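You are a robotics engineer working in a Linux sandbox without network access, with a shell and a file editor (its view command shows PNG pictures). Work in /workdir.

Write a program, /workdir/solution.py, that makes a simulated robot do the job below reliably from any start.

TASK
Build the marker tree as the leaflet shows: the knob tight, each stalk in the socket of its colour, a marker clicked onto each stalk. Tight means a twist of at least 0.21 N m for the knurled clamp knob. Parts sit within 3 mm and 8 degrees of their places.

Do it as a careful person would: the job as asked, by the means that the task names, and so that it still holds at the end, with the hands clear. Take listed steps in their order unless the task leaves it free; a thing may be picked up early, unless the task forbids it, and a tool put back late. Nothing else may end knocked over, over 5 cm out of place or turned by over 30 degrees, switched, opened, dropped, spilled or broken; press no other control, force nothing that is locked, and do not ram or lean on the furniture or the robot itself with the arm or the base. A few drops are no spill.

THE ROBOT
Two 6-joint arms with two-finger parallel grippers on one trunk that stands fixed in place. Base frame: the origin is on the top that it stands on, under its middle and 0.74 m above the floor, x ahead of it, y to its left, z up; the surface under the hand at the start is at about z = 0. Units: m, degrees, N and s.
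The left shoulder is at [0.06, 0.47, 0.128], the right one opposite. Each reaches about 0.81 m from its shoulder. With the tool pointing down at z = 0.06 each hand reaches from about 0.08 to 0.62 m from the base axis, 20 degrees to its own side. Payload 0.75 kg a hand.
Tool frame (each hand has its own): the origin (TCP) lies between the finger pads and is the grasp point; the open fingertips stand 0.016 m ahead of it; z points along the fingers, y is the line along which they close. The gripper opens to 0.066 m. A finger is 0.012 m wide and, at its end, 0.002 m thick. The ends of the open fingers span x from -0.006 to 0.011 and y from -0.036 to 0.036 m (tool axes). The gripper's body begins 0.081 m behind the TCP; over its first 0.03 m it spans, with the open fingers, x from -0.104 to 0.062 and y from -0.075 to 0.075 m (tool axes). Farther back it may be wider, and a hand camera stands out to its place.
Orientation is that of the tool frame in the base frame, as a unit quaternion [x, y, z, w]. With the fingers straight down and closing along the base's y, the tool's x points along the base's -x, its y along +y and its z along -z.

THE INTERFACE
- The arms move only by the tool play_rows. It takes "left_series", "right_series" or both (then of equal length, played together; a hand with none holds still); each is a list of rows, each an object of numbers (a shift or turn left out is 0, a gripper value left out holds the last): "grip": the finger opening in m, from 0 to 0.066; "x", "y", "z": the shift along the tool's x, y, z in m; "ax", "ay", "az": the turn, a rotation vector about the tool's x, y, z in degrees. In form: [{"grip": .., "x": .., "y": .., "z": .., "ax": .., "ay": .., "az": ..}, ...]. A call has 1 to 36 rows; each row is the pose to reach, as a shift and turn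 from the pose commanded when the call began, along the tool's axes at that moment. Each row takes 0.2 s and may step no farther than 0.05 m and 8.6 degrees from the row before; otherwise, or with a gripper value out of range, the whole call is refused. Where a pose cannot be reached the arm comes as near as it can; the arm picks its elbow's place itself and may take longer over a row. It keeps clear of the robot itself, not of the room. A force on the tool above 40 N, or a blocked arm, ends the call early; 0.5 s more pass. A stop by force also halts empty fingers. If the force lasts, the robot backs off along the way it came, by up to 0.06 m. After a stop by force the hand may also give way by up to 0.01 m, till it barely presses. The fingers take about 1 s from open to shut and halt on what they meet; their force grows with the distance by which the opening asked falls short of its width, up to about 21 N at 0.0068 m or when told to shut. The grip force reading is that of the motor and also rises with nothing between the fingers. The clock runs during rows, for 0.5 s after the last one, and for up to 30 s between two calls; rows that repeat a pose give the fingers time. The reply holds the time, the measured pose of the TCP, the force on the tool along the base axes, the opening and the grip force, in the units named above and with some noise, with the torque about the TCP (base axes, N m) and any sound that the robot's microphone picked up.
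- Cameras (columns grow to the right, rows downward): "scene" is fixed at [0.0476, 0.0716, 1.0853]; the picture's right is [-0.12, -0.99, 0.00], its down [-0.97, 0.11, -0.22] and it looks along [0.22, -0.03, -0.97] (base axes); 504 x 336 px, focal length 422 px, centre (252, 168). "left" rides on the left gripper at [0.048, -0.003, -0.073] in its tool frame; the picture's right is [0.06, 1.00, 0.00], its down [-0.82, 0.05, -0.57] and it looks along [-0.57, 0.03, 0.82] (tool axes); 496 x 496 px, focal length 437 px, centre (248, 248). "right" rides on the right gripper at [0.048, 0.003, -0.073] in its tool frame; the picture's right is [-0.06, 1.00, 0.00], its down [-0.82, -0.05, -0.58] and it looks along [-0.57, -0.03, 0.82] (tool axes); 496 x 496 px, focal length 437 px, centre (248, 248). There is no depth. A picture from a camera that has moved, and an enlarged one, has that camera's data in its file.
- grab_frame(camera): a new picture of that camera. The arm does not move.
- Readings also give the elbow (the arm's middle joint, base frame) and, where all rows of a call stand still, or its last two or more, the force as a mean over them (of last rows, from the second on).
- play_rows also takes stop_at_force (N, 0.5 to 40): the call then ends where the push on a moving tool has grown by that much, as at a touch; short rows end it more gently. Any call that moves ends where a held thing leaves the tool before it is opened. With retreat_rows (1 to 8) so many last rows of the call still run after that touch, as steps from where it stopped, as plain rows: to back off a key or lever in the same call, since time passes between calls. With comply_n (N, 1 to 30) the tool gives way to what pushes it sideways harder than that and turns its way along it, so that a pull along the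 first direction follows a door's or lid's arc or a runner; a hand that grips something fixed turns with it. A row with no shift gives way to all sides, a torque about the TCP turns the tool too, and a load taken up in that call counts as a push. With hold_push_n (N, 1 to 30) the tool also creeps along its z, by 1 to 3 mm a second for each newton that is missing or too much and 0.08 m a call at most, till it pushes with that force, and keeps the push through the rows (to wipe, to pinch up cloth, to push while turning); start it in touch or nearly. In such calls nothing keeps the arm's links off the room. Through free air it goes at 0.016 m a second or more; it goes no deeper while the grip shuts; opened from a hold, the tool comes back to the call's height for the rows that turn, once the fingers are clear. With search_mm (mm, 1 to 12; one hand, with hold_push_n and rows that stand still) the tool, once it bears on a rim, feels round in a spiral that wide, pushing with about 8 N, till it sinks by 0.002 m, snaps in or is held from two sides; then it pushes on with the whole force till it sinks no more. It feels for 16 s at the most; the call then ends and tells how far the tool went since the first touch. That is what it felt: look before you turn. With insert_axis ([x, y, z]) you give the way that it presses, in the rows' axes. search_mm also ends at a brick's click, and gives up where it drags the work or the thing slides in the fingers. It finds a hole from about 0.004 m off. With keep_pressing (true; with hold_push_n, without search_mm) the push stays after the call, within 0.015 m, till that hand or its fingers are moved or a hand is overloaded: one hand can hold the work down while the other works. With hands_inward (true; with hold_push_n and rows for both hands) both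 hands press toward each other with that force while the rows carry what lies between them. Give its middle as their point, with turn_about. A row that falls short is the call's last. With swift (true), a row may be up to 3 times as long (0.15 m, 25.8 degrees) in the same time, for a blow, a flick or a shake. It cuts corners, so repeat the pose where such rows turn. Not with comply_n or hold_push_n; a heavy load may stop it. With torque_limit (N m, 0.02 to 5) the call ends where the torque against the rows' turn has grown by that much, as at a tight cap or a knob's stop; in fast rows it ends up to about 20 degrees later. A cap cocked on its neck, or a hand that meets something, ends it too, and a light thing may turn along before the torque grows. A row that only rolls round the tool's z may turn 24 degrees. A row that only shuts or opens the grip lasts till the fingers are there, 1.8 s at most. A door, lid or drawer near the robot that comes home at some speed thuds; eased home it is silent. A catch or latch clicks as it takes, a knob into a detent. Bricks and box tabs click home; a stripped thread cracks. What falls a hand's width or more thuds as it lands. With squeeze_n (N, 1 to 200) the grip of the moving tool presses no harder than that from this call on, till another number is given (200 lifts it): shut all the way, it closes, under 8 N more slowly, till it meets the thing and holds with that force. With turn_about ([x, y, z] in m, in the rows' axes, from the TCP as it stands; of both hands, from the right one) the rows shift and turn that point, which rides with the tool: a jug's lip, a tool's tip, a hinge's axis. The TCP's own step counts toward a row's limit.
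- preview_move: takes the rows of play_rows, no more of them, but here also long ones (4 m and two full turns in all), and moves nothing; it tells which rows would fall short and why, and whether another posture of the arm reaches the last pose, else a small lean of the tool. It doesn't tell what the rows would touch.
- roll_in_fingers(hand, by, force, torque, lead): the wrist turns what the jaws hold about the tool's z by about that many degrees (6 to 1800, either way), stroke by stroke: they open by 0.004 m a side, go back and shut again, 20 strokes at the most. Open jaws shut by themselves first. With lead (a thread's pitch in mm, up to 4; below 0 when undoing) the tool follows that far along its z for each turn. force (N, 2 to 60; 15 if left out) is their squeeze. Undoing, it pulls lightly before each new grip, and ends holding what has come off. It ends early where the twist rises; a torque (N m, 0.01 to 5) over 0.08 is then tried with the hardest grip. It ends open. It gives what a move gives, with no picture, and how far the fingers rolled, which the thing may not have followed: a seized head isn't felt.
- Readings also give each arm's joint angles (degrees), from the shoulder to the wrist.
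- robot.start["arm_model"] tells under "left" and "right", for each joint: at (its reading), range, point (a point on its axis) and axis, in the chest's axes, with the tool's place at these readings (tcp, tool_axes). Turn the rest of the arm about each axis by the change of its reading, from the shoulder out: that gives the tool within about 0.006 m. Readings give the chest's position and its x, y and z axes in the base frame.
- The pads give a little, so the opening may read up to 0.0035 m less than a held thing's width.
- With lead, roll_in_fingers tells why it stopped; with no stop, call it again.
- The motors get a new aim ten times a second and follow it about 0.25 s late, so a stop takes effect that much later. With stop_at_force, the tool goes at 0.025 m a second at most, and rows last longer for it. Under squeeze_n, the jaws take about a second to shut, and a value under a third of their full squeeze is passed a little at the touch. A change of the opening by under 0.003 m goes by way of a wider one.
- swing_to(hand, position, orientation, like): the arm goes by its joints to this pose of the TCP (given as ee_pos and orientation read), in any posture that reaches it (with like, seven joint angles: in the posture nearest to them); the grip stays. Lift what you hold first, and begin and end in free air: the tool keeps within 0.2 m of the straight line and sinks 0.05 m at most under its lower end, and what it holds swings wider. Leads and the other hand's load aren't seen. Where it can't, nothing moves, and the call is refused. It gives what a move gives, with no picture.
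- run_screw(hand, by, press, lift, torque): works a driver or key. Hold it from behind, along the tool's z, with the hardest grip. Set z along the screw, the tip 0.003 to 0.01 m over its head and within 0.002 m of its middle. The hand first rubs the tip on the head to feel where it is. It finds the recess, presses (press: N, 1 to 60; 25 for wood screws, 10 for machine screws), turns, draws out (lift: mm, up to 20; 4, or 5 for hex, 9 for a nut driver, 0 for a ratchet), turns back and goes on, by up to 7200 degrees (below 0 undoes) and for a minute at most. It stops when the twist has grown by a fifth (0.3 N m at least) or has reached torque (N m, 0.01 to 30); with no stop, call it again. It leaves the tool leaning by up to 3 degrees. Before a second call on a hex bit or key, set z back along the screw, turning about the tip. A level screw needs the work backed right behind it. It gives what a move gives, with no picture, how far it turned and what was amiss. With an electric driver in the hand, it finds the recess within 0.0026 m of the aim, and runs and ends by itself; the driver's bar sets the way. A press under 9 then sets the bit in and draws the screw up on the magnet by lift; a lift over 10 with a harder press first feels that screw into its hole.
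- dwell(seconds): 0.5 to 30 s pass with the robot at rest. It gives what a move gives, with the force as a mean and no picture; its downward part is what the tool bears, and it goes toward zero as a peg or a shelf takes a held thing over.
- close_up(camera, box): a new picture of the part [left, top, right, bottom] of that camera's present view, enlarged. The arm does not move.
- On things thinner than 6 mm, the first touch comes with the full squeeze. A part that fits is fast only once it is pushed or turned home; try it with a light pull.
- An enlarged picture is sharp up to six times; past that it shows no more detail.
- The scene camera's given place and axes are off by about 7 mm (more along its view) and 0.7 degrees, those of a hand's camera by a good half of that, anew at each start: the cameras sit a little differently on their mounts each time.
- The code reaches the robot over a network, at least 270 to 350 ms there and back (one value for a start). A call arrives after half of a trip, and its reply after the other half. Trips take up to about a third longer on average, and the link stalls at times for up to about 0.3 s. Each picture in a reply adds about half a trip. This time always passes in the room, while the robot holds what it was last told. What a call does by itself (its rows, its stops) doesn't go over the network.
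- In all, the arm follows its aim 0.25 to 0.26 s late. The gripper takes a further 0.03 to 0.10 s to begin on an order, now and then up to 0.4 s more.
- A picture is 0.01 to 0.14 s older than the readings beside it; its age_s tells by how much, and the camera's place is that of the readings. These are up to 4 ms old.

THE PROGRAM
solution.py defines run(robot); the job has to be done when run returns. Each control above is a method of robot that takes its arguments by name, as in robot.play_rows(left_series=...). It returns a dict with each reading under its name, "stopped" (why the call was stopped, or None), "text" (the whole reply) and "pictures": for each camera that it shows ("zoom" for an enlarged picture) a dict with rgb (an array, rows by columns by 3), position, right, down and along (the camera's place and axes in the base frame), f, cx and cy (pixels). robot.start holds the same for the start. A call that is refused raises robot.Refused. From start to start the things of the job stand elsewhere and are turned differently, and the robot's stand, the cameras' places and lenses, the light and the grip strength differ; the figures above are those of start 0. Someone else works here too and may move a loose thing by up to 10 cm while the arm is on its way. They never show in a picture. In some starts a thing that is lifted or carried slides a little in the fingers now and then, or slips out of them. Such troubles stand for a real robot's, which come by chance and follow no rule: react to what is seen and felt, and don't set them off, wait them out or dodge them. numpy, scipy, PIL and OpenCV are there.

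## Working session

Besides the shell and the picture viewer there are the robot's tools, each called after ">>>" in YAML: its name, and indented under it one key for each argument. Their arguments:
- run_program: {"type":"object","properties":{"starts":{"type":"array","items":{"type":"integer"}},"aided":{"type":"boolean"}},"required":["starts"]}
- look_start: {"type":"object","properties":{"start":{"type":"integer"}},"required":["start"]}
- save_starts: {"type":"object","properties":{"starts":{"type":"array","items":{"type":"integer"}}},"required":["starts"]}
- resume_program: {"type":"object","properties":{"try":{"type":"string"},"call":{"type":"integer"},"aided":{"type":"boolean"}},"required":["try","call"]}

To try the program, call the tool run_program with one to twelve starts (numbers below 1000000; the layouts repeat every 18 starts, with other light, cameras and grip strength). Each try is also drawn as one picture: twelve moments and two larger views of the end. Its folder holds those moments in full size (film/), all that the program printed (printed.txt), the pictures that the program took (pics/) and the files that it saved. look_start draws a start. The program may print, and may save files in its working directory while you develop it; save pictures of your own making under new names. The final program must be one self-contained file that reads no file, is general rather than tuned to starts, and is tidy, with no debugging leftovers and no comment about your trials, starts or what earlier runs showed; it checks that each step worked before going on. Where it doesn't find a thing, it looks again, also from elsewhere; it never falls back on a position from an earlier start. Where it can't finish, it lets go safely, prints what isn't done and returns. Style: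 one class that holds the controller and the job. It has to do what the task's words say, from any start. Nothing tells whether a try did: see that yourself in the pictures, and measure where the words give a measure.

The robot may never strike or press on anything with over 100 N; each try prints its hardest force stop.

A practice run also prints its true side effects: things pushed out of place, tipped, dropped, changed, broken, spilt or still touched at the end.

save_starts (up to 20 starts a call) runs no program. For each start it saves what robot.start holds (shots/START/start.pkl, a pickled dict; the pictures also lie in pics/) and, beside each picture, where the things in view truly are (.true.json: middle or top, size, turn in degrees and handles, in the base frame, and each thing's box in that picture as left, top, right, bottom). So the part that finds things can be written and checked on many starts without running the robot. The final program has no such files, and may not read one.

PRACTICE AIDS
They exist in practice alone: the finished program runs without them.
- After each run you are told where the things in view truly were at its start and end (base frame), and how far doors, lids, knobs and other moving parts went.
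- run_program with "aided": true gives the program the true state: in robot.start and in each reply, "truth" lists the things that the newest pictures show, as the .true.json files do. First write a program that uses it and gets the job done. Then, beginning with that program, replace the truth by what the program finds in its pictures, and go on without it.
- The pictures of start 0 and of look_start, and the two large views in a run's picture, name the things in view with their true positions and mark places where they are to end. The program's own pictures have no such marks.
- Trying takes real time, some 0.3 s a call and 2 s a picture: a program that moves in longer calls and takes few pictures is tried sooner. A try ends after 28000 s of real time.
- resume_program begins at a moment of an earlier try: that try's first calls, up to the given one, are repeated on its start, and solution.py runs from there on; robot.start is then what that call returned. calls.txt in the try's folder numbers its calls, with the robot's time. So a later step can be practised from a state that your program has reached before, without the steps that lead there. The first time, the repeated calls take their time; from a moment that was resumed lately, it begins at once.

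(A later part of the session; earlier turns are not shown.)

```bash
cd /workdir; wc -l src/*.py; cat src/p1.py
```

```text
  483 src/p1.py
  459 src/p2.py
  272 src/p3.py
  180 src/p4.py
  224 src/p5.py
  204 src/p6.py
    3 src/p9.py
 1825 total
"""Builds the marker tree: cross, washer and knob onto the foot, then the stalks and the markers.

Every part has a small model of rods, boxes and balls. The edges of these models are fitted to the
pictures, and one Kalman filter keeps the places of the parts together with the errors of the arms
and cameras. Lengths are in mm and angles in degrees; poses are 4 x 4 matrices.
"""
import copy
import itertools
from collections import Counter
from contextlib import contextmanager
from types import SimpleNamespace

import cv2
import numpy as np
from numpy.linalg import inv, norm
from scipy.spatial import ConvexHull
from scipy.spatial.transform import Rotation

X, Y, Z = np.eye(3)


# ---------------------------------------------------------------------------------------- poses

def shift(x=0.0, y=0.0, z=0.0):
    pose = np.eye(4)
    pose[:3, 3] = x, y, z
    return pose


def turn(axis, degrees):
    x, y, z = axis
    skew = np.array([[0, -z, y], [z, 0, -x], [-y, x, 0]])
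    angle = np.radians(degrees)
    pose = np.eye(4)
    pose[:3, :3] += np.sin(angle) * skew + (1 - np.cos(angle)) * skew @ skew
    return pose


def pose_of(motion):
    """The pose for a shift and a rotation vector."""
    angle = norm(motion[3:])
    return shift(*motion[:3]) @ turn(motion[3:] / max(angle, 1e-12), angle)


def between(start, end):
    """The shift and rotation vector from one pose to another, along the axes of the first."""
    change = inv(start) @ end
    return np.r_[change[:3, 3], Rotation.from_matrix(change[:3, :3]).as_rotvec(degrees=True)]


def rows_between(start, poses):
    """The rows that lead through these poses; a turn that passes half a circle is counted on."""
    rows, last = [], np.zeros(3)
    for pose in poses:
        motion = between(start, pose)
        last = min((motion[3:], motion[3:] - 360 * unit(motion[3:])), key=lambda way: norm(way - last))
        rows.append(dict(zip(("x", "y", "z", "ax", "ay", "az"), np.r_[motion[:3] / 1000, last].round(6).tolist())))
    return rows


def apart(start, end, point=(0, 0, 0)):
    """The shift of a point and the rotation vector from one pose to another, along the base's axes."""
    return np.r_[carry(end, point) - carry(start, point), start[:3, :3] @ between(start, end)[3:]]


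def carry(pose, points):
    return np.asarray(points) @ pose[:3, :3].T + pose[:3, 3]


def unit(vectors):
    return vectors / (norm(vectors, axis=-1, keepdims=True) + 1e-9)


def angle_between(first, second):
    return np.degrees(np.arccos(np.clip(first @ second, -1, 1)))


def twists(axes, points):
    """Columns of (speed at the origin, spin) for one degree about each axis through its point."""
    spins = np.radians(axes)
    return np.hstack([np.cross(points, spins), spins]).T


def point_speeds(columns, point):
    return columns[:3] + np.cross(columns[3:].T, point).T


# --------------------------------------------------------------------------------------- solids

COLOURS = {
    "table": (1, 1, 1), "paper": (1.05, 1.05, 1.05), "panel": (1.06, 1.06, 1.06),
    "black": (0.28, 0.28, 0.28), "hole": (0.16, 0.16, 0.16), "slate": (0.42, 0.43, 0.46),
    "metal": (0.75, 0.75, 0.75), "steel": (0.6, 0.6, 0.6), "grey": (0.92, 0.93, 0.95), "wood": (0.54, 0.41, 0.34),
    "red": (0.77, 0.34, 0.33), "yellow": (1, 0.86, 0.4), "green": (0.35, 0.6, 0.41),
    "blue": (0.34, 0.47, 0.78),
}


def tones(rgb):
    """Brightness, red against green and yellow against blue, of colours relative to the table."""
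    mix = np.array([[1 / 3, 0.8, 0.4], [1 / 3, -0.8, 0.4], [1 / 3, 0, -0.8]], np.float32)
    return np.sqrt(np.asarray(rgb, np.float32) + 0.02) @ mix


def wedge(corners, colour="black"):
    """A convex solid between two four-sided faces."""
    corners = np.array(corners, float)
    planes = np.unique(ConvexHull(corners).equations.round(6), axis=0)
    return SimpleNamespace(corners=corners, planes=planes, radius=0, tone=tones(COLOURS[colour]))


def box(x0, x1, y0, y1, z0, z1, colour="black"):
    plan = ((x0, y0), (x1, y0), (x1, y1), (x0, y1))
    return wedge([(x, y, z) for z in (z0, z1) for x, y in plan], colour)


def rod(radius, z0, z1, colour, x=0, y=0):
    solid = box(x - radius, x + radius, y - radius, y + radius, z0, z1, colour)
    solid.planes = np.array([[0, 0, -1, z0], [0, 0, 1, -z1]], float)
    solid.radius, solid.centre, solid.round = radius, solid.corners.mean(0), X + Y
    return solid


def ball(radius, z, colour):
    solid = rod(radius, z - radius, z + radius, colour)
    solid.round = X + Y + Z
    return solid


def hole(radius, z, x=0, y=0):
    return rod(radius, z - 0.01, z + 0.01, "hole", x, y)


def gap(solid, points):
    """How far each point lies outside the solid, at the least."""
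    gaps = (solid.planes[:, :3] @ points.T + solid.planes[:, 3:]).max(0)
    if solid.radius:
        gaps = np.maximum(gaps, norm((points - solid.centre) * solid.round, axis=1) - solid.radius)
    return gaps


def skin(solid):
    """Points spread over the surface of the solid."""
    low, high = solid.corners.min(0), solid.corners.max(0)
    spacing = np.clip((high - low).max() / 20, 3, 14)
    grid = [np.linspace(a, b, 2 * int((b - a) / spacing / 2 + 0.5) + 1) for a, b in zip(low, high)]
    points = np.stack(np.meshgrid(*grid), -1).reshape(-1, 3)
    return points[abs(gap(solid, points)) < spacing / 2]


def pierce(solid, eye, rays):
    """How far each ray goes until it enters the solid, and the normal there."""
    slopes = rays @ solid.planes[:, :3].T + 1e-12
    crossings = -(solid.planes[:, :3] @ eye + solid.planes[:, 3]) / slopes
    entries = np.where(slopes < 0, crossings, -np.inf)
    near, far = entries.max(1), np.where(slopes > 0, crossings, np.inf).min(1)
    normals = solid.planes[entries.argmax(1), :3]
    if solid.radius:
        start, ways = (eye - solid.centre) * solid.round, rays * solid.round
        a, b = (ways ** 2).sum(1) + 1e-12, ways @ start
        root = np.sqrt(np.maximum(b * b - a * (start @ start - solid.radius ** 2), 0))
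        entry = (-b - root) / a
        normals = np.where((entry > near)[:, None], unit(start + ways * entry[:, None]), normals)
        near, far = np.maximum(near, entry), np.minimum(far, (root - b) / a)
    return np.where((near > 0) & (near < far), near, np.inf), normals


def rims(solid, eye, spacing):
    """Rows of (point, direction) along every line of the solid that may show as an edge."""
    def line(start, end):
        count = int(norm(end - start) / spacing)
        share = (np.arange(count)[:, None] + 0.5) / max(count, 1)
        return np.hstack([start + (end - start) * share, np.tile(unit(end - start), (count, 1))])

    def circle(centre, radius, first, second):
        angles = np.linspace(0, 2 * np.pi, int(6.3 * radius / spacing) + 4, endpoint=False)[:, None]
        cos, sin = np.cos(angles), np.sin(angles)
        return np.hstack([centre + radius * (first * cos + second * sin), second * cos - first * sin])

    if not solid.radius:
        pairs = [(i + k, (i + 1) % 4 + k) for k in (0, 4) for i in range(4)] + [(i, i + 4) for i in range(4)]
        return np.vstack([line(solid.corners[i], solid.corners[j]) for i, j in pairs])
    away = (eye - solid.centre) * solid.round
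    cos = min(solid.radius / (norm(away) + 1e-9), 1)
    middle = solid.centre + unit(away) * solid.radius * cos
    width, across = solid.radius * np.sqrt(1 - cos ** 2), unit(np.cross(away + 1e-6 * X, Z))
    if solid.round[2]:
        return circle(middle, width, across, unit(np.cross(away, across)))
    half = Z * np.ptp(solid.corners[:, 2]) / 2
    parts = [circle(solid.centre + half, solid.radius, X, Y)]
    if half[2] > 0.1:
        parts.append(circle(solid.centre - half, solid.radius, X, Y))
        parts += [line(foot - half, foot + half) for foot in (middle + across * width, middle - across * width)]
    return np.vstack(parts)


# ------------------------------------------------------------------------------------ the parts

SOCKETS = {"red": (85, 0), "yellow": (0, -52), "blue": (-72, 0), "green": (0, 60)}
RACK_HOLES = {"red": (26, 33), "yellow": (-26, 33), "blue": (78, 33), "green": (-78, 33)}
STALK_LENGTHS = {"red": 68.5, "yellow": 88.5, "blue": 108.5, "green": 128.5}
MARKERS = ("first marker", "second marker", "third marker", "fourth marker")
POST_TOP, BOSS_TOP, STUD_TOP, THREAD_PITCH = 49.5, 58, 76, 1.25
HUB_TOP, SOCKET_TOP, WASHER_TOP, KNOB_TOP = 10, 22, 9, 16
PEG_LENGTH, TIP_LENGTH, BALL_CENTRE, RACK_FLOOR = 16.5, 7, 20.3, 6

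MODELS = {
    "foot": [rod(60, 0, 16, "slate"), rod(14, 16, POST_TOP, "metal"),
             box(-6, 6, -6, 6, POST_TOP, BOSS_TOP, "metal"), rod(3.9, BOSS_TOP, STUD_TOP, "metal")],
    "cross": [box(6.3, 16, -16, 16, 0, HUB_TOP), box(-16, -6.3, -16, 16, 0, HUB_TOP),
              box(-7, 7, 6.3, 16, 0, HUB_TOP), box(-7, 7, -16, -6.3, 0, HUB_TOP),
              box(15, 85, -8.9, 8.9, 0, HUB_TOP), box(-72, -15, -8.9, 8.9, 0, HUB_TOP),
              box(-8.9, 8.9, 15, 60, 0, HUB_TOP), box(-8.9, 8.9, -52, -15, 0, HUB_TOP)]
    + [solid for colour, (x, y) in SOCKETS.items() for solid in (
        rod(11, 0, 4, "black", x, y), rod(11, 4, SOCKET_TOP, colour, x, y),
        hole(4.3, SOCKET_TOP, x, y))],
    "washer": [rod(14, 0, WASHER_TOP, "metal"), hole(4.4, WASHER_TOP)],
    "knob": [rod(11, 0, 4, "black"), rod(14.7, 4, KNOB_TOP, "black"), hole(4.2, KNOB_TOP)],
    "rack": [box(-102, 102, -50, 50, 0, 6, "wood"), box(-102, 102, 15, 50, 6, 20, "wood")],
    "leaflet": [box(-210, 210, 0, 302, -1, 0, "paper"), rod(34, 0, 0.15, "slate", 147, 62)]
    + [box(x, x + 101, y, y + 131.5, 0, 0.1, "panel" if (i + j) % 2 else "table")
       for i, x in enumerate((-202, -101, 0, 101)) for j, y in enumerate((7, 138.5))],
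    **{colour: [rod(3.95, 0.7, 16.8, "steel"), rod(7.5, 16.8, 45.7, colour),
                rod(3.92, 46.3, length - TIP_LENGTH, "black"), rod(2.45, length - TIP_LENGTH, length - 0.9, "steel")]
       for colour, length in STALK_LENGTHS.items()},
    **{name: [rod(6.7, 0, 12, "black"), ball(12.5, BALL_CENTRE, "grey")] for name in MARKERS},
}
SKINS = {name: np.vstack([skin(solid) for solid in solids]) for name, solids in MODELS.items()}


# ------------------------------------------------------------------------------------- the arms

SIDES = {"left": 1, "right": -1}
FULL_OPENING = 66
LOWEST, HIGHEST = np.array([[-170, -100, 6, -170, 0, -170], [170, 67, 174, 170, 122, 170]])
STIFFNESS = np.radians([43, 265, 227, 10, 37, 10.4])  # N m for each degree that a joint trails
SAG, SAG_PER_NM = np.array([0.04, 0.05, 0.3, 0, 0.12, 0]), np.array([0, 0.17, 0.03, 2.9, 0.7, 0])
FRICTION, FRICTION_PER_NM = np.array([0.28, 0.13, 0.52, 0.12, 0.16, 0.33]), np.array([0, 0.105, 0, 0, 0, 0])
PARKED, READY = np.array([[-30.0, -28, 105, 0, 100, 0], [35, -35, 95, 0, 105, 0]])
FIXTURES = np.vstack([skin(solid) for solid in [rod(50, 0, 95, "black")] + [
    solid for y in (470, -470) for solid in (rod(98, 0, 14, "black", 60, y), rod(62, 0, 140, "black", 60, y),
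                                             box(-130, 0, y - 50, y + 50, 0, 65))]])
HAND_BODY = [box(-20, 20, -76, 76, -100, -70), box(20, 62, -14, 14, -100, -70),
             box(-70, -20, -30, 30, -140, -90), box(-128, -70, -30, 30, -140, -90),
             box(-45, 25, -35, 35, -215, -100)]
FOREARM = [box(-25, 25, -35, 35, -200, 100)]


def fingers(opening):
    """The fingertips as the hand's camera sees them."""
    corners = ((7.65, 0, 16), (-2.35, 0, 16), (-2.35, 1.65, 16), (7.65, 1.65, 16),
               (23.4, 7.6, -62), (-30, 7.6, -62), (-30, 35.6, -62), (23.4, 35.6, -62))
    return [wedge([(x, sign * (opening / 2 + y), z) for x, y, z in corners]) for sign in (-1, 1)]


def finger_room(opening):
    """The room that the whole fingers take up."""
    sections = ((17, -3, 8, 2), (-2, -7, 11, 12), (-45, -30, 32, 27), (-70, -30, 32, 27))
    faces = [np.array([(x0, 0, z), (x1, 0, z), (x1, y, z), (x0, y, z)]) + Y * opening / 2 for z, x0, x1, y in sections]
    return [wedge(np.vstack(pair) * (1, sign, 1)) for pair in zip(faces, faces[1:]) for sign in (-1, 1)]


def camera_mount(side):
    return shift(48, -3 * SIDES[side], -73) @ turn(Z, -90 - 3.45 * SIDES[side]) @ turn(X, 35.08) @ turn(Z, 180)


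def linkage(side, joints):
    """The poses of the six links and the TCP, and the twists of the joints."""
    roll = -SIDES[side] * Z
    axes = (roll, Y, Y, roll, Y, roll)
    offsets = ((60, 470 * SIDES[side], 128), (0, 0, 0), (60, 0, 300), (0, 0, 200), (0, 0, 100), (0, 0, 105))
    poses = [np.eye(4)]
    for axis, offset, angle in zip(axes, offsets, joints):
        poses.append(poses[-1] @ shift(*offset) @ turn(axis, angle))
    links = np.array(poses[1:])
    columns = twists(np.einsum("nij,nj->ni", links[:, :3, :3], axes), links[:, :3, 3])
    return SimpleNamespace(links=links, tool=links[5] @ shift(z=95), twists=columns)


def joints_for(side, pose):
    """The joint angles for a pose of the TCP, elbow up; None beyond the arm's length."""
    sign = SIDES[side]
    x, y, z = carry(pose, (0, 0, -200)) - (60, 470 * sign, 128)
    upper, lean = np.hypot(60, 300), np.arctan2(60, 300)
    cos = (x * x + y * y + z * z - upper ** 2 - 300 ** 2) / (600 * upper)
    if abs(cos) > 1:
        return None
    bend, waist = np.arccos(cos), np.arctan2(y, x)
    shoulder = np.arctan2(np.hypot(x, y), z) - lean - np.arctan2(300 * np.sin(bend), upper + 300 * cos)
    wrist = turn(Y, -np.degrees(shoulder + bend + lean)) @ turn(Z, -np.degrees(waist)) @ pose
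    return np.degrees([-sign * waist, shoulder, bend + lean, -sign * np.arctan2(wrist[1, 2], wrist[0, 2]),
                       np.arccos(np.clip(wrist[2, 2], -1, 1)), -sign * np.arctan2(wrist[2, 1], -wrist[2, 0])])


def other_side(side):
    return "right" if side == "left" else "left"


def reach_of(side, joints):
    chain = linkage(side, joints)
    return max(norm(chain.tool[:2, 3] - chain.links[0, :2, 3]), 150)


def limb_points(chain, last):
    """Points along the arm from the shoulder to one of its links."""
    corners = [chain.links[1, :3, 3], carry(chain.links[1], 300 * Z), *chain.links[2:last + 1, :3, 3]]
    return np.vstack([np.linspace(start, end, int(norm(end - start) / 20) + 2) for start, end in zip(corners, corners[1:])])


def motions(chain, point):
    """The shift of a point and the turn of the hand for one degree of each joint."""
    return np.vstack([point_speeds(chain.twists, point), np.degrees(chain.twists[3:])])


def torques(chain, point, force):
    """The joint torques (N m) that a force (N) at a point gives."""
    return np.degrees(force @ point_speeds(chain.twists, point)) / 1000


def weight_torques(chain):
    masses = ((1, (30, 0, 150), 0.8), (2, (0, 0, 120), 0.32), (3, (0, 0, 50), 0.41),
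              (4, (0, 0, 52), 0.12), (5, (0, 0, -5), 0.55))
    return sum(torques(chain, carry(chain.links[link], centre), -9.81 * mass * Z) * (np.arange(6) <= link)
               for link, centre, mass in masses)


def pointing_down(heading, tilt=0):
    """The tool's attitude, leaning by tilt towards the heading, with its camera behind it."""
    return turn(Z, heading) @ turn(Y, 180 - tilt)


# ------------------------------------------------------------------------------------- pictures

def prepare(rgb, focal, centre, camera):
    """A picture with its colours relative to the table, and their gradients."""
    smooth = cv2.GaussianBlur(rgb.astype(np.float32), (0, 0), 0.8)
    pixels = smooth[::3, ::3].reshape(-1, 3)
    light = pixels.mean(1)
    bright = (light >= 0.62 * np.percentile(light, 98)) & (np.ptp(pixels, axis=1) < 0.3 * light + 1)
    white = np.median(pixels[bright] if bright.any() else pixels, axis=0) + 1
    tone = tones(smooth / white)
    slope = np.dstack([cv2.Sobel(tone, cv2.CV_32F, dx, 1 - dx, scale=1 / 8) for dx in (1, 0)])
    strength = norm(slope, axis=2, keepdims=True)
    grain = float(np.percentile(strength, 40))
    soft = slope / (strength + 3 * grain + 0.004)
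    across, down = soft[..., :3], soft[..., 3:]
    field = np.dstack([soft, (across ** 2 - down ** 2).sum(2), 2 * (across * down).sum(2)])
    return SimpleNamespace(rgb=rgb, focal=focal, centre=np.array(centre, float), camera=camera, tone=tone,
                           slope=slope, grain=grain, field=cv2.GaussianBlur(field, (0, 0), 1.0),
                           size=np.array(rgb.shape[1::-1]))


def given_pose(picture):
    pose = shift(*np.multiply(picture["position"], 1000))
    pose[:3, :3] = Rotation.from_matrix(np.c_[picture["right"], picture["down"], picture["along"]]).as_matrix()
    return pose


def sample(image, pixels):
    flat = (pixels.reshape(-1, 2) - 0.5).astype(np.float32)
    column, row = np.clip(flat, 0, np.array(image.shape[1::-1]) - 1.001).T
    i, j = row.astype(int), column.astype(int)
    down, right = (row - i)[:, None], (column - j)[:, None]
    values = ((image[i, j] * (1 - right) + image[i, j + 1] * right) * (1 - down)
              + (image[i + 1, j] * (1 - right) + image[i + 1, j + 1] * right) * down)
    return values.reshape(*pixels.shape[:-1], image.shape[2])


def in_picture(view, pixels, border=2):
    return ((pixels > border) & (pixels < view.size - border)).all(-1)


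def project(view, eye, points):
    local = carry(inv(eye), points)
    return view.centre + view.focal * local[..., :2] / np.maximum(local[..., 2:], 1)


def sight_lines(view, eye, pixels):
    return unit(np.c_[(pixels - view.centre) / view.focal, np.ones(len(pixels))]) @ eye[:3, :3].T


def cast(bodies, origin, rays):
    """What each ray meets first among the bodies, given as name: (pose, solids), and the table."""
    depth = np.where(rays[:, 2] < -0.02, origin[2] / np.maximum(-rays[:, 2], 0.02), 1e5)
    hits = SimpleNamespace(depth=depth, owner=np.full(len(rays), "table", object), normal=np.tile(Z, (len(rays), 1)),
                           tone=np.tile(tones(COLOURS["table"]), (len(rays), 1)))
    for name, (pose, solids) in bodies.items():
        eye, ways = carry(inv(pose), origin), rays @ pose[:3, :3]
        corners = np.vstack([solid.corners for solid in solids])
        middle = corners.mean(0)
        near = np.flatnonzero(norm(np.cross(ways, middle - eye), axis=1) < norm(corners - middle, axis=1).max())
        for solid in solids if len(near) else ():
            distance, normals = pierce(solid, eye, ways[near])
            first = distance < hits.depth[near]
            chosen = near[first]
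            hits.depth[chosen], hits.normal[chosen] = distance[first], normals[first] @ pose[:3, :3].T
            hits.owner[chosen], hits.tone[chosen] = name, solid.tone
    return hits


def outline(view, eye, bodies, name):
    """The edges of a body that should show, each with its step in tone where that is certain."""
    pose, solids = bodies[name]
    origin = eye[:3, 3]
    local = carry(inv(pose), origin)
    extent = norm(np.ptp(np.vstack([solid.corners for solid in solids]), axis=0))
    lines = np.vstack([rims(solid, local, max(2.5 * norm(local) / view.focal, extent / 130)) for solid in solids])
    lines = lines[in_picture(view, project(view, eye, carry(pose, lines[:, :3])))]
    points = carry(pose, lines[:, :3])
    pixels = project(view, eye, points)
    normals = unit(project(view, eye, carry(pose, lines[:, :3] + 0.05 * lines[:, 3:])) - pixels)[:, ::-1] * (1, -1)
    one, other = (cast(bodies, origin, sight_lines(view, eye, pixels + 0.7 * side * normals)) for side in (1, -1))
    contrast = one.tone - other.tone
    sure = norm(contrast, axis=1) > 0.15
    bounding = norm(contrast, axis=1) > 0
    crease = ((one.normal * other.normal).sum(1) < 0.8) & (one.owner == other.owner)
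    keep = (((one.owner == name) | (other.owner == name)) & (bounding | crease)
            & (np.minimum(one.depth, other.depth) > norm(points - origin, axis=1) - 6))
    for side in SIDES:
        keep &= sure if name == side else (one.owner != side) & (other.owner != side)
    inner = [(hits, side, keep & (hits.owner == name)) for hits, side in ((one, 2.5), (other, -2.5))]
    return SimpleNamespace(points=lines[keep, :3], pixels=pixels[keep], normals=normals[keep], sure=sure[keep],
                           bounding=bounding[keep], contrast=(unit(contrast) * sure[:, None])[keep],
                           patches=np.vstack([(pixels + side * normals)[own] for _, side, own in inner]),
                           tones=np.vstack([hits.tone[own] for hits, _, own in inner]))


def likeness(view, edges, offset=0):
    """1 if the picture has the body's colours just inside its edges, less if not."""
    miss = sample(view.tone, edges.patches + offset) - edges.tones
    return min(1, np.mean((abs(miss[:, 0]) < 0.27) & (norm(miss[:, 1:], axis=1) < 0.13)) / 0.75)


def find_edges(view, edges, pixels, reach):
    """How far the picture's edge lies from each pixel along its normal, and whether there is one."""
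    offsets = np.arange(-reach - 0.5, reach + 0.6, 0.5)
    spots = pixels[:, None] + edges.normals[:, None] * offsets[:, None]
    tangents = edges.normals[:, None, ::-1] * (1, -1)
    slope = np.mean([sample(view.slope, spots + along * tangents) for along in (-2, 0, 2)], axis=0)
    right, down = edges.normals.T[:, :, None, None]
    across, along = slope[..., :3] * right + slope[..., 3:] * down, slope[..., :3] * down - slope[..., 3:] * right
    strength = np.where(edges.sure[:, None], (across * edges.contrast[:, None]).sum(2), norm(across, axis=2))
    before, middle, after = strength[:, :-2], strength[:, 1:-1], strength[:, 2:]
    peaks = ((middle >= before) & (middle > after) & (middle > 1.2 * view.grain + 0.002)
             & (norm(along, axis=2)[:, 1:-1] < 0.6 * middle) & in_picture(view, spots[:, 1:-1]))
    merit = peaks * np.sqrt(abs(middle)) * np.exp(-(offsets[1:-1] / reach) ** 2)
    best = np.arange(len(pixels)), merit.argmax(1)
    bend = np.minimum(before[best] - 2 * middle[best] + after[best], -1e-9)
    return offsets[1:-1][best[1]] + np.clip(0.25 * (before[best] - after[best]) / bend, -0.5, 0.5), peaks.any(1)


def best_shifts(view, edges, radius, count=1):
    """The shifts within a radius, in pixels, that lay the edges best on the picture: (score, shift)."""
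    chosen = np.flatnonzero(edges.bounding)
    chosen = chosen[::len(chosen) // 150 + 1]
    radius = int(radius) + 1
    right, down = edges.normals[chosen].T[:, :, None]
    unsure = ~edges.sure[chosen, None]
    kernels = np.hstack([edges.contrast[chosen] * right, edges.contrast[chosen] * down,
                         (right ** 2 - down ** 2) * unsure, 2 * right * down * unsure]).astype(np.float32)
    scores = np.zeros((2 * radius + 1, 2 * radius + 1), np.float32)
    for (column, row), kernel in zip(edges.pixels[chosen].astype(int), kernels):
        top, left = max(row - radius, 0), max(column - radius, 0)
        window = view.field[top:row + radius + 1, left:column + radius + 1] @ kernel
        top, left = top - row + radius, left - column + radius
        scores[top:top + window.shape[0], left:left + window.shape[1]] += window
    peaks = np.argwhere(scores == cv2.dilate(scores, np.ones((7, 7), np.uint8)))
    values = scores[tuple(peaks.T)] / max(len(chosen), 1)
    return [(values[i], peaks[i, ::-1] - radius) for i in np.argsort(-values)[:count]]


def colour_spots(view, colour):
    """The middles of the patches of one of the four colours, in pixels."""
    wanted = tones(COLOURS[colour])
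    chroma = view.tone[..., 1:] / view.tone[..., :1]
    strength = norm(chroma, axis=2)
    mask = (strength > 0.55 * norm(wanted[1:]) / wanted[0]) & (chroma @ unit(wanted[1:]) > 0.94 * strength)
    mask = cv2.morphologyEx(mask.astype(np.uint8), cv2.MORPH_OPEN, np.ones((3, 3), np.uint8))
    _, _, stats, middles = cv2.connectedComponentsWithStats(mask)
    largest = 1 + np.argsort(-stats[1:, cv2.CC_STAT_AREA])[:10]
    return middles[largest[stats[largest, cv2.CC_STAT_AREA] >= 12]] + 0.5
```

```bash
cd /workdir; cat src/p2.py
```

```text
# -------------------------------------------------------------------------------------- the job

WORK_AREA = np.array([[-120, -600], [760, 600]])
ON_TABLE, LEANING, FALLEN = (30, 30, 0.3, 0.1, 0.1, 8), (30, 30, 10, 1, 1, 5), (30, 30, 2.5, 5, 5, 8)
SEATED, PLAY = (0.4, 0.4, 0.4, 0.6, 0.6, 1.5), (0, 0, 0, 1, 1, 0)
UPRIGHT_CENTRES = {"foot": 16, "washer": 7, "knob": 12, "leaflet": 0, **dict.fromkeys(MARKERS, BALL_CENTRE),
                   **dict.fromkeys(SOCKETS, 32)}
GRIPS = {"cross": SimpleNamespace(width=17.8, height=5.5, pad=(2.5, 11)),
         "washer": SimpleNamespace(width=28, height=5, pad=(2.5, 12)),
         "knob": SimpleNamespace(width=29.4, height=10, pad=(0, 9)),
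         **dict.fromkeys(SOCKETS, SimpleNamespace(width=15, height=36, pad=(2.5, 6))),
         **dict.fromkeys(MARKERS, SimpleNamespace(width=25, height=BALL_CENTRE, pad=(2.5, 7)))}
PARTS = ("foot", "cross", *SOCKETS, "knob", "washer", *MARKERS)
SEARCH_ORDER = ("leaflet", "foot", "cross", "rack", *PARTS[2:])
SWEEP = ((260, 90), (260, 290), (80, 130), (440, 90), (440, 330), (-40, 220), (580, 450))
FINGERTIP = np.array([(-3, 0, 17), (8, 0, 17)])
RETRY_SHIFTS = ((0, 0, 0), (0, 0, 0), (1.3, 0, 2), (-1.3, 0, -2), (0, 1.3, 3), (0, -1.3, -3))
TRIES, HOVER = 10, 55
LEAST_SUPPORT = 0.5
FIRM_TWIST, LEAST_TWIST = 0.3, 0.24


def mounting(title, parts, parent, seat, entry, push=7, clear=None):
    """A step of the leaflet. Over its seat, the part hangs free above clear and has to fit from entry down."""
    return SimpleNamespace(title=title, parts=parts, parent=parent, seat=seat, entry=entry, push=push, clear=clear or entry)


CROSS_STEP = mounting("the cross on the foot", ("cross",), "foot", shift(z=POST_TOP), 9, clear=27)
WASHER_STEP = mounting("the washer on the stud", ("washer",), "cross", shift(z=HUB_TOP), 17)
KNOB_STEP = mounting("the knob on the stud", ("knob",), "cross", shift(z=HUB_TOP + WASHER_TOP), 8)
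TIGHT_STEP = SimpleNamespace(title="the knob tight", parts=())
STALK_STEPS = [mounting(f"the {colour} stalk in its socket", (colour,), "cross", shift(x, y, SOCKET_TOP - PEG_LENGTH),
                        PEG_LENGTH) for colour, (x, y) in SOCKETS.items()]
MARKER_STEPS = [mounting(f"a marker on the {colour} stalk", MARKERS, colour, shift(z=length - TIP_LENGTH), TIP_LENGTH, 14)
                for colour, length in STALK_LENGTHS.items()]
STEPS = [CROSS_STEP, WASHER_STEP, KNOB_STEP, TIGHT_STEP, *STALK_STEPS, *MARKER_STEPS]


def label(name):
    return f"the {name} stalk" if name in SOCKETS else "the " + name


def spun(pose, pitch=15):
    return [pose @ turn(Z, angle) for angle in range(0, 360, pitch)]


def resting_poses(name):
    """The ways in which a part may rest, about the point by which it is found."""
    if name == "leaflet":
        return [turn(Z, heading) @ turn(X, 60.3) for heading in range(-105, -74, 3)]
    poses = [shift(z=RACK_FLOOR if name in SOCKETS else 0)]
    if name in MARKERS:
        poses += [pose @ turn(Y, 73.5) @ shift(z=-BALL_CENTRE) for pose in spun(shift(z=12.5), 20)]
    if name in SOCKETS:
        poses += [pose @ turn(Y, 90) @ shift(z=-32) for pose in spun(shift(z=7.5), 6)]
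    return poses


def camera_frame(camera):
    return camera + " camera" if camera in SIDES else camera


def cheapest(entries):
    return min(entries, key=lambda entry: entry[0], default=(np.inf, None))


def opening_for(name):
    return GRIPS[name].width + (30 if name == "cross" else 20)


def grips_along(name, pose, upright):
    """Poses of the TCP whose fingers close square to the part's axis."""
    grip, standing = GRIPS[name], pose[2, 2] > 0.7
    tilts = (0, 15, 25, 35, 45, -15, -25) if standing else (35, 45, 55, 65, 75, 90, -35, -45, -60, -75, -90)
    for tilt in (0,) if upright else tilts:
        tool = pointing_down(0, tilt) @ shift(-grip.pad[0], 0, -grip.pad[1])
        if name == "cross":
            for arm, back in itertools.product(range(0, 360, 90), (0, 180)):
                yield abs(tilt) / 15 + 2 * bool(back), [turn(Z, arm) @ shift(28, 0, grip.height) @ turn(Z, back) @ tool]
        else:
            level = np.degrees(np.arctan2(pose[2, 1], pose[2, 0]))
            spins = range(0, 360, 15) if standing else (level, level + 180)
            cost = abs(tilt - 15 * (name in MARKERS)) / 15 + (tilt < 0)
            yield cost, [shift(z=grip.height) @ turn(Z, spin) @ tool for spin in spins]


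def grips_round_ball(name, pose):
    """Poses of the TCP on the ball of a lying marker, from any side that leaves its neck free."""
    pad = GRIPS[name].pad
    for heading, tilt in itertools.product(range(0, 360, 30), (0, 20, 40)):
        tool = inv(pose) @ shift(*carry(pose, BALL_CENTRE * Z)) @ pointing_down(heading, tilt) @ shift(-pad[0], 0, -pad[1])
        if abs(tool[2, 1]) < 0.6 and tool[2, 2] < 0.5:
            yield 1 + angle_between(-tool[:3, 2], Z) / 15, [tool]


def grip_choices(name, pose, upright):
    """Lists of poses of the TCP on a part, each list with its cost; within a list the part goes to its goal alike."""
    def off_the_ground(tool):
        lowest = carry(pose @ tool, FINGERTIP)[:, 2].min() - min(pose[2, 3], carry(pose, SKINS[name])[:, 2].min())
        return inv(pose) @ shift(z=max(1.2 - lowest, 0)) @ pose @ tool

    choices = list(grips_along(name, pose, upright))
    if name in MARKERS and pose[2, 2] < 0.7:
        choices += grips_round_ball(name, pose)
    return sorted(((cost, [off_the_ground(tool) for tool in tools]) for cost, tools in choices), key=lambda entry: entry[0])


class Failed(Exception):
    pass


class MarkerTreeJob:
    def __init__(self, robot):
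        self.robot = robot
        self.reply = robot.start
        names = [side + what for side in SIDES for what in (" offsets", " sag", "", " camera")] + ["scene", *MODELS]
        self.slots = {name: slice(6 * i, 6 * i + 6) for i, name in enumerate(names)}
        self.belief = SimpleNamespace(frames={}, errors=np.zeros(6 * len(names)), cov=np.zeros((6 * len(names),) * 2))
        self.arms = {side: SimpleNamespace(aim=None, heading=0, lag=np.zeros((2, 6)), seen_at=np.zeros(6),
                                           camera_offsets=[], held=None, fingers_seen=False) for side in SIDES}
        self.seats = {colour: ("rack", shift(x, y, RACK_FLOOR)) for colour, (x, y) in RACK_HOLES.items()}
        self.last_seen, self.fallen, self.mirages, self.jams = {}, set(), [], []
        self.table_view = self.turn_costs = None
        self.caught = self.tight = False
        self.read(robot.start)
        for side in SIDES:
            self.doubt(side + " offsets", np.diag([1.2, 1.5, 1.5, 2.5, 2.5, 3.5]) ** 2)
            self.doubt(side + " sag", np.diag([0, 0.15, 0.15, 0.7, 0.7, 0]) ** 2)
            self.belief.frames[side] = SimpleNamespace(parent=None, local=np.eye(4))
            self.anchor(side + " camera", self.place(side) @ camera_mount(side), (3, 3, 5.5, 0.4, 0.4, 0.4), side)
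        self.lenses = {camera: SimpleNamespace(focal=picture["f"], centre=np.array([picture["cx"], picture["cy"]]),
                                               size=np.array(picture["rgb"].shape[1::-1]))
                       for camera, picture in robot.start["pictures"].items()}
        self.anchor("scene", given_pose(robot.start["pictures"]["scene"]), (8, 8, 10, 0.7, 0.7, 0.7))

    # ----------------------------------------------------------------- what is believed to be where

    def read(self, reply):
        """Takes over the readings; the TCP's position is read more finely than the joints and refines them."""
        self.reply = reply
        for side, arm in self.arms.items():
            joints = np.delete(reply[side + "_joint angles"], 2)
            chain = linkage(side, joints)
            tip = chain.tool[:3, 3]
            slopes = point_speeds(chain.twists, tip)
            miss = np.multiply(reply[side + "_ee_pos"], 1000) - tip
            arm.joints = joints + slopes.T @ np.linalg.solve(slopes @ slopes.T + 6 * np.eye(3), miss)
            arm.opening = 1000 * reply[side + "_gripper_width"]

    def read_camera(self, side, picture):
        """A picture's place tells whether the joints have crept on since they were read."""
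        arm = self.arms[side]
        chain = linkage(side, arm.joints)
        eye, weights = chain.tool @ camera_mount(side), np.array([1, 1, 1, 3, 3, 3])
        arm.camera_offsets.append(apart(eye, given_pose(picture)))
        crept = (arm.camera_offsets[-1] - np.median(arm.camera_offsets, axis=0)) * weights
        slopes = motions(chain, eye[:3, 3]) * weights[:, None]
        arm.joints = arm.joints + np.linalg.solve(slopes.T @ slopes + np.eye(6), slopes.T @ crept)

    def joint_errors(self, side, joints):
        offsets, sag = (self.belief.errors[self.slots[side + what]] for what in (" offsets", " sag"))
        return offsets + sag * weight_torques(linkage(side, joints))

    def true_chain(self, side, joints):
        return linkage(side, joints + self.joint_errors(side, joints))

    def place(self, name):
        if name is None:
            return np.eye(4)
        frame = self.belief.frames[name]
        if name in SIDES:
            return self.true_chain(name, self.arms[name].joints).tool @ frame.local
        return self.place(frame.parent) @ frame.local

    def known(self, name):
        return name in self.belief.frames

    def root(self, name):
        parent = self.belief.frames[name].parent
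        return self.root(parent) if parent in MODELS else name

    def is_held(self, name):
        return any(arm.held == name for arm in self.arms.values())

    def seated_on(self, parent):
        return [name for name, (holder, _) in self.seats.items() if holder == parent]

    @staticmethod
    def freedoms(pose):
        axes = pose[:3, :3]
        return np.hstack([np.vstack([axes, 0 * axes]), twists(axes.T, pose[:3, 3])])

    def sway(self, name):
        """The twist of a frame for each number that the filter estimates."""
        parent = self.belief.frames[name].parent
        columns = self.sway(parent) if parent else np.zeros((6, len(self.belief.errors)))
        columns[:, self.slots[name]] = self.freedoms(self.place(name))
        if name in SIDES:
            chain = self.true_chain(name, self.arms[name].joints)
            columns[:, self.slots[name + " offsets"]] = chain.twists
            columns[:, self.slots[name + " sag"]] = chain.twists * weight_torques(chain)
        return columns

    def doubt(self, name, covariance):
        slot, cov = self.slots[name], self.belief.cov
        cov[slot], cov[:, slot] = 0, 0
        cov[slot, slot] = covariance

    def anchor(self, name, pose, spread, parent=None, about=None):
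        """Starts a new belief: a pose that rides on a parent, uncertain by spread along the axes of about."""
        self.belief.frames[name] = SimpleNamespace(parent=parent, local=inv(self.place(parent)) @ pose)
        self.doubt(name, 0)
        self.unsettle(name, spread, about)

    def unsettle(self, name, spread, about=None):
        """Allows for a body having moved by about so much along the axes of about, or of the base."""
        pose, slot = self.place(name), self.slots[name]
        about = shift(*pose[:3, 3]) if about is None else about
        root = np.linalg.solve(self.freedoms(pose), self.freedoms(about)) * spread
        self.belief.cov[slot, slot] += root @ root.T

    def spin(self, name, angle):
        """Turns a belief about its own axis, and takes that angle as certain."""
        slot, cov = self.slots[name], self.belief.cov
        back = np.kron(np.eye(2), turn(Z, -angle)[:3, :3]) * (1, 1, 1, 1, 1, 0)
        self.belief.frames[name].local = self.belief.frames[name].local @ turn(Z, angle)
        cov[slot] = back @ cov[slot]
        cov[:, slot] = cov[:, slot] @ back.T

    def fill(self, parent):
        """Believes what is seated on a body to be there."""
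        for name in self.seated_on(parent):
            self.anchor(name, self.place(parent) @ self.seats[name][1], SEATED, parent)
            self.fill(name)

    def forget(self, name):
        for child in [other for other, frame in self.belief.frames.items() if frame.parent == name]:
            self.forget(child)
        self.last_seen[name] = self.place(name)[:3, 3]
        del self.belief.frames[name]

    @contextmanager
    def imagining(self):
        kept = self.belief, self.seats
        self.belief, self.seats = copy.deepcopy(kept)
        try:
            yield
        finally:
            self.belief, self.seats = kept

    def correct(self, change):
        self.belief.errors += change
        for name, frame in self.belief.frames.items():
            frame.local = frame.local @ pose_of(change[self.slots[name]])

    def loosen(self, side):
        """What the joint errors leave unexplained fades and renews itself as the arm moves."""
        arm, slot, cov = self.arms[side], self.slots[side], self.belief.cov
        kept = np.exp(-norm(arm.joints - arm.seen_at) / 80 - 0.02)
        arm.seen_at = arm.joints
        frame = self.belief.frames[side]
        frame.local = pose_of(kept * between(np.eye(4), frame.local))
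        cov[slot] *= kept
        cov[:, slot] *= kept
        cov[slot, slot] += (1 - kept ** 2) * np.diag([0.7, 0.7, 0.7, 0.15, 0.15, 0.15]) ** 2

    def bodies(self, view):
        bodies = {name: (self.place(name), solids) for name, solids in MODELS.items() if self.known(name)}
        side = self.belief.frames[view.camera].parent
        if side:
            bodies[side] = self.place(side), fingers(self.arms[side].opening)
        return bodies

    # --------------------------------------------------------------------------------------- seeing

    def edges(self, view, name):
        return outline(view, self.place(view.camera), self.bodies(view), name)

    def edge_slopes(self, view, name, edges):
        """The pixels of the edges, and how fast each moves along its normal with each estimated number."""
        eye, points = self.place(view.camera), carry(self.place(name), edges.points)
        pixels, depth = project(view, eye, points), carry(inv(eye), points)[:, 2:]
        inward = -((pixels - view.centre) * edges.normals).sum(1)
        gradients = (np.c_[view.focal * edges.normals, inward] / depth) @ eye[:3, :3].T
        return pixels, np.hstack([gradients, np.cross(points, gradients)]) @ (self.sway(name) - self.sway(view.camera))

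    def pixels_per_mm(self, view, name):
        return view.focal / norm(self.place(name)[:3, 3] - self.place(view.camera)[:3, 3])

    def fit(self, view, name, edges, offset, reach):
        """Draws the edges onto the picture's, beginning with a shift; returns how unlikely that correction was."""
        cov, total = self.belief.cov, np.zeros(len(self.belief.errors))
        blur = 0.3 ** 2 + (0.15 * self.pixels_per_mm(view, name)) ** 2
        for stage, width in enumerate((0, reach, reach, (reach + 2) / 2, 2.5, 2)):
            if stage in (1, 3, 5):
                edges = self.edges(view, name)
            pixels, slopes = self.edge_slopes(view, name, edges)
            misses, found = find_edges(view, edges, pixels, width) if stage else (edges.normals @ offset, True)
            worth = found * np.where(edges.bounding, 1, 0.4) / blur / max(1, len(pixels) / 30)
            change = np.zeros_like(total)
            for tolerance in (width, width / 2, width / 4) if stage else (1e3,):
                weighted = slopes.T * (worth / (1 + ((misses - slopes @ change) / tolerance) ** 2))
                information = weighted @ slopes
                gain = inv(np.eye(len(cov)) + information @ cov)
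                pull = gain @ (weighted @ misses + information @ total)
                change = cov @ pull - total
            self.correct(change)
            total += change
        self.belief.cov = (cov @ gain + gain.T @ cov) / 2
        return pull @ total

    def support(self, view, name):
        """The share of a body's edges, and of its colours, that the picture bears out."""
        edges = self.edges(view, name)
        if edges.bounding.sum() < 12:
            return 0
        misses, found = find_edges(view, edges, edges.pixels, 3)
        close = found & (abs(misses) < np.clip((3 if name == "leaflet" else 0.5) * self.pixels_per_mm(view, name), 1, 3))
        share = np.average(close, weights=edges.bounding * (1.0 + edges.sure))
        return share if self.is_held(name) else share * likeness(view, edges)

    def see(self, view, name):
        """Fits a body near its believed place: True if it is there, False if not, None if it is out of sight."""
        edges = self.edges(view, name)
        if edges.bounding.sum() < 14:
            return None
        _, slopes = self.edge_slopes(view, name, edges)
        spread = np.sqrt(((slopes @ self.belief.cov) * slopes).sum(1).max())
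        reach = np.clip(min(2 * spread, 0.06 * np.ptp(edges.pixels, axis=0).max()), 2.5, 30)
        before = self.belief
        best = (0.8 if name in SIDES else LEAST_SUPPORT, before)
        for offset in [offset for _, offset in best_shifts(view, edges, min(3 * spread + 2, 130), 2)] + [np.zeros(2)]:
            if best[1] is before or best[0] < 0.7:
                self.belief = copy.deepcopy(before)
                if self.fit(view, name, edges, offset, reach) < 45:
                    best = max(best, (self.support(view, name), self.belief), key=lambda entry: entry[0])
        self.belief = best[1]
        return self.belief is not before

    def on_plane(self, view, pixels, height):
        eye = self.place(view.camera)
        rays = sight_lines(view, eye, np.reshape(pixels, (-1, 2)))
        return eye[:3, 3] + rays * (eye[2, 3] - height) / np.maximum(-rays[:, 2:], 0.05)

    def slide_to_fit(self, view, name, pose, radius, count=1):
        """Slides a guessed pose over the table to where its edges fit best: a list of (score, pose)."""
        eye = self.place(view.camera)
        edges = outline(view, eye, {name: (pose, MODELS[name])}, name)
        if edges.bounding.sum() < 14:
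            return []
        middle = carry(pose, edges.points.mean(0))
        pixel = project(view, eye, middle)
        return [(score * likeness(view, edges, offset), shift(*self.on_plane(view, pixel + offset, middle[2])[0] - middle) @ pose)
                for score, offset in best_shifts(view, edges, radius, count)]

    def guesses_by_colour(self, view, name):
        """Poses of the cross or the rack from pairs of coloured patches."""
        layout, height = (SOCKETS, 19) if name == "cross" else (RACK_HOLES, 38)
        spots = {colour: self.on_plane(view, colour_spots(view, colour), height)[:, :2] @ (1, 1j) for colour in layout}
        for first, second in itertools.combinations(layout, 2):
            start, end = complex(*layout[first]), complex(*layout[second])
            for one, other in itertools.product(spots[first], spots[second]):
                if abs(abs(other - one) - abs(end - start)) < 8 + 0.06 * abs(end - start):
                    heading = np.angle((other - one) / (end - start))
                    origin = (one + other - (start + end) * np.exp(1j * heading)) / 2
                    yield from self.slide_to_fit(view, name, shift(origin.real, origin.imag) @ turn(Z, np.degrees(heading)), 10)

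    def grounded(self, view, pixel, height):
        """Where on the table, the rack or the foot a thing rests whose middle, so high, shows at this pixel."""
        floors = {name: (self.place(name), MODELS[name]) for name in ("foot", "rack") if self.known(name)}
        for level in (20, 16, RACK_FLOOR, 0):
            x, y, _ = self.on_plane(view, pixel, level + height)[0]
            if not level or abs(40 - cast(floors, np.array([x, y, 40]), -Z[None]).depth[0] - level) < 2:
                return x, y, level

    def guesses(self, view, name, nearby):
        """Likely poses of a body anywhere in a picture, or only where it is believed to show; the best first."""
        def ranked(found, count):
            chosen = []
            for score, pose in sorted(found, key=lambda guess: -guess[0]):
                if (len(chosen) < count and all(norm(between(pose, other)) > 6 for _, other in chosen)
                        and self.is_free(view, name, pose)):
                    chosen.append((score, pose))
            return chosen

        if name in ("cross", "rack"):
            return ranked(self.guesses_by_colour(view, name), 4)
        rests, centre = resting_poses(name), (0, 0, UPRIGHT_CENTRES[name])
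        if nearby is not None:
            pixels = [project(view, self.place(view.camera), carry(nearby, centre))]
        elif name in SOCKETS:
            pixels = colour_spots(view, name)
        else:
            tile = 200 if name == "leaflet" else 100
            grid = np.stack(np.meshgrid(*[np.arange(tile / 2, side, tile) for side in view.size]), -1)
            spots = [spot for spot in self.on_plane(view, grid, centre[2]) if (np.clip(spot[:2], *WORK_AREA) == spot[:2]).all()]
            rough = [guess for x, y, _ in spots for rest in (rests[1::2] if name == "leaflet" else rests[:1])
                     for guess in self.slide_to_fit(view, name, shift(x, y) @ rest, 0.6 * tile, 3)]
            pixels = [project(view, self.place(view.camera), carry(pose, centre)) for _, pose in ranked(rough, 10)]
        fine = []
        for pixel in pixels:
            poses = [shift(*self.on_plane(view, pixel, carry(rests[0], centre)[2])[0, :2]) @ rest for rest in rests]
            if name in GRIPS:
                poses[name in SOCKETS:] = [shift(*self.grounded(view, pixel, carry(rest, centre)[2])) @ rest
                                           for rest in rests[name in SOCKETS:]]
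            fine += ranked([guess for pose in poses for guess in self.slide_to_fit(view, name, pose, 20 if name == "leaflet" else 6)], 2)
        return ranked(fine, 8)

    def is_free(self, view, name, pose):
        """Whether a body could be at this pose: on the table, clear of the robot and of what is known."""
        points = carry(pose, SKINS[name][::7])
        middle = points.mean(0)
        if (np.clip(middle[:2], *WORK_AREA) != middle[:2]).any() or norm(middle[:2]) < 60:
            return False
        if any(norm(middle[:2] - (60, 470 * sign)) < 95 for sign in SIDES.values()):
            return False
        eye = self.place(view.camera)[:3, 3]
        others = {other: body for other, body in self.bodies(view).items() if other != name}
        sunk = np.any([gap(solid, carry(inv(place), points)) < 0.5 for place, solids in others.values() for solid in solids]
                      + [np.zeros(len(points), bool)], axis=0)
        hits = cast(others, eye, unit(points - eye))
        taken = (hits.depth < norm(points - eye, axis=1) - 4) | np.isin(hits.owner, ("washer", "knob", *MARKERS))
        return taken.mean() < 0.6 and sunk.mean() < 0.3

    def turn_to_sockets(self, view):
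        """Turns the believed foot so that the sockets of its cross lie on their colours."""
        spots = {colour: colour_spots(view, colour) for colour in SOCKETS}

        def miss(angle):
            cross = self.place("foot") @ turn(Z, angle) @ self.seats["cross"][1]
            pixels = project(view, self.place(view.camera), carry(cross, [(x, y, SOCKET_TOP) for x, y in SOCKETS.values()]))
            return sum(norm(spots[colour] - pixel, axis=1).min(initial=40) for colour, pixel in zip(SOCKETS, pixels))

        self.belief.frames["foot"].local = self.place("foot") @ turn(Z, min(range(360), key=miss))

    def find(self, view, name, needed=0.62, nearby=None):
        """Looks for a body in a picture, however it may rest, and keeps the pose that fits best."""
        before, best = self.belief, (needed, self.belief)
        self.belief = empty = copy.deepcopy(before)
        if self.known(name):
            self.forget(name)
        for _, pose in self.guesses(view, name, nearby):
            self.belief = copy.deepcopy(empty)
            self.anchor(name, pose, LEANING if name == "leaflet" else FALLEN if name in self.fallen else ON_TABLE)
            bodies = [name]
            if name == "foot" and "cross" in self.seats:
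                self.turn_to_sockets(view)
                bodies.append("cross")
            self.fill(name)
            for body in bodies:
                self.fit(view, body, self.edges(view, body), np.zeros(2), 7 if name == "leaflet" or body != name else 4)
            doubt = 0.15 * sum(norm(self.place(name)[:2, 3] - spot[:2]) < 15 for spot in self.mirages)
            best = max(best, (min(self.support(view, body) for body in bodies) - doubt, self.belief), key=lambda entry: entry[0])
        self.belief = best[1]
        if self.belief is not before:
            self.seats.pop(name, None)
            if name == "foot":
                self.turn_costs = None
        return self.belief is not before
```

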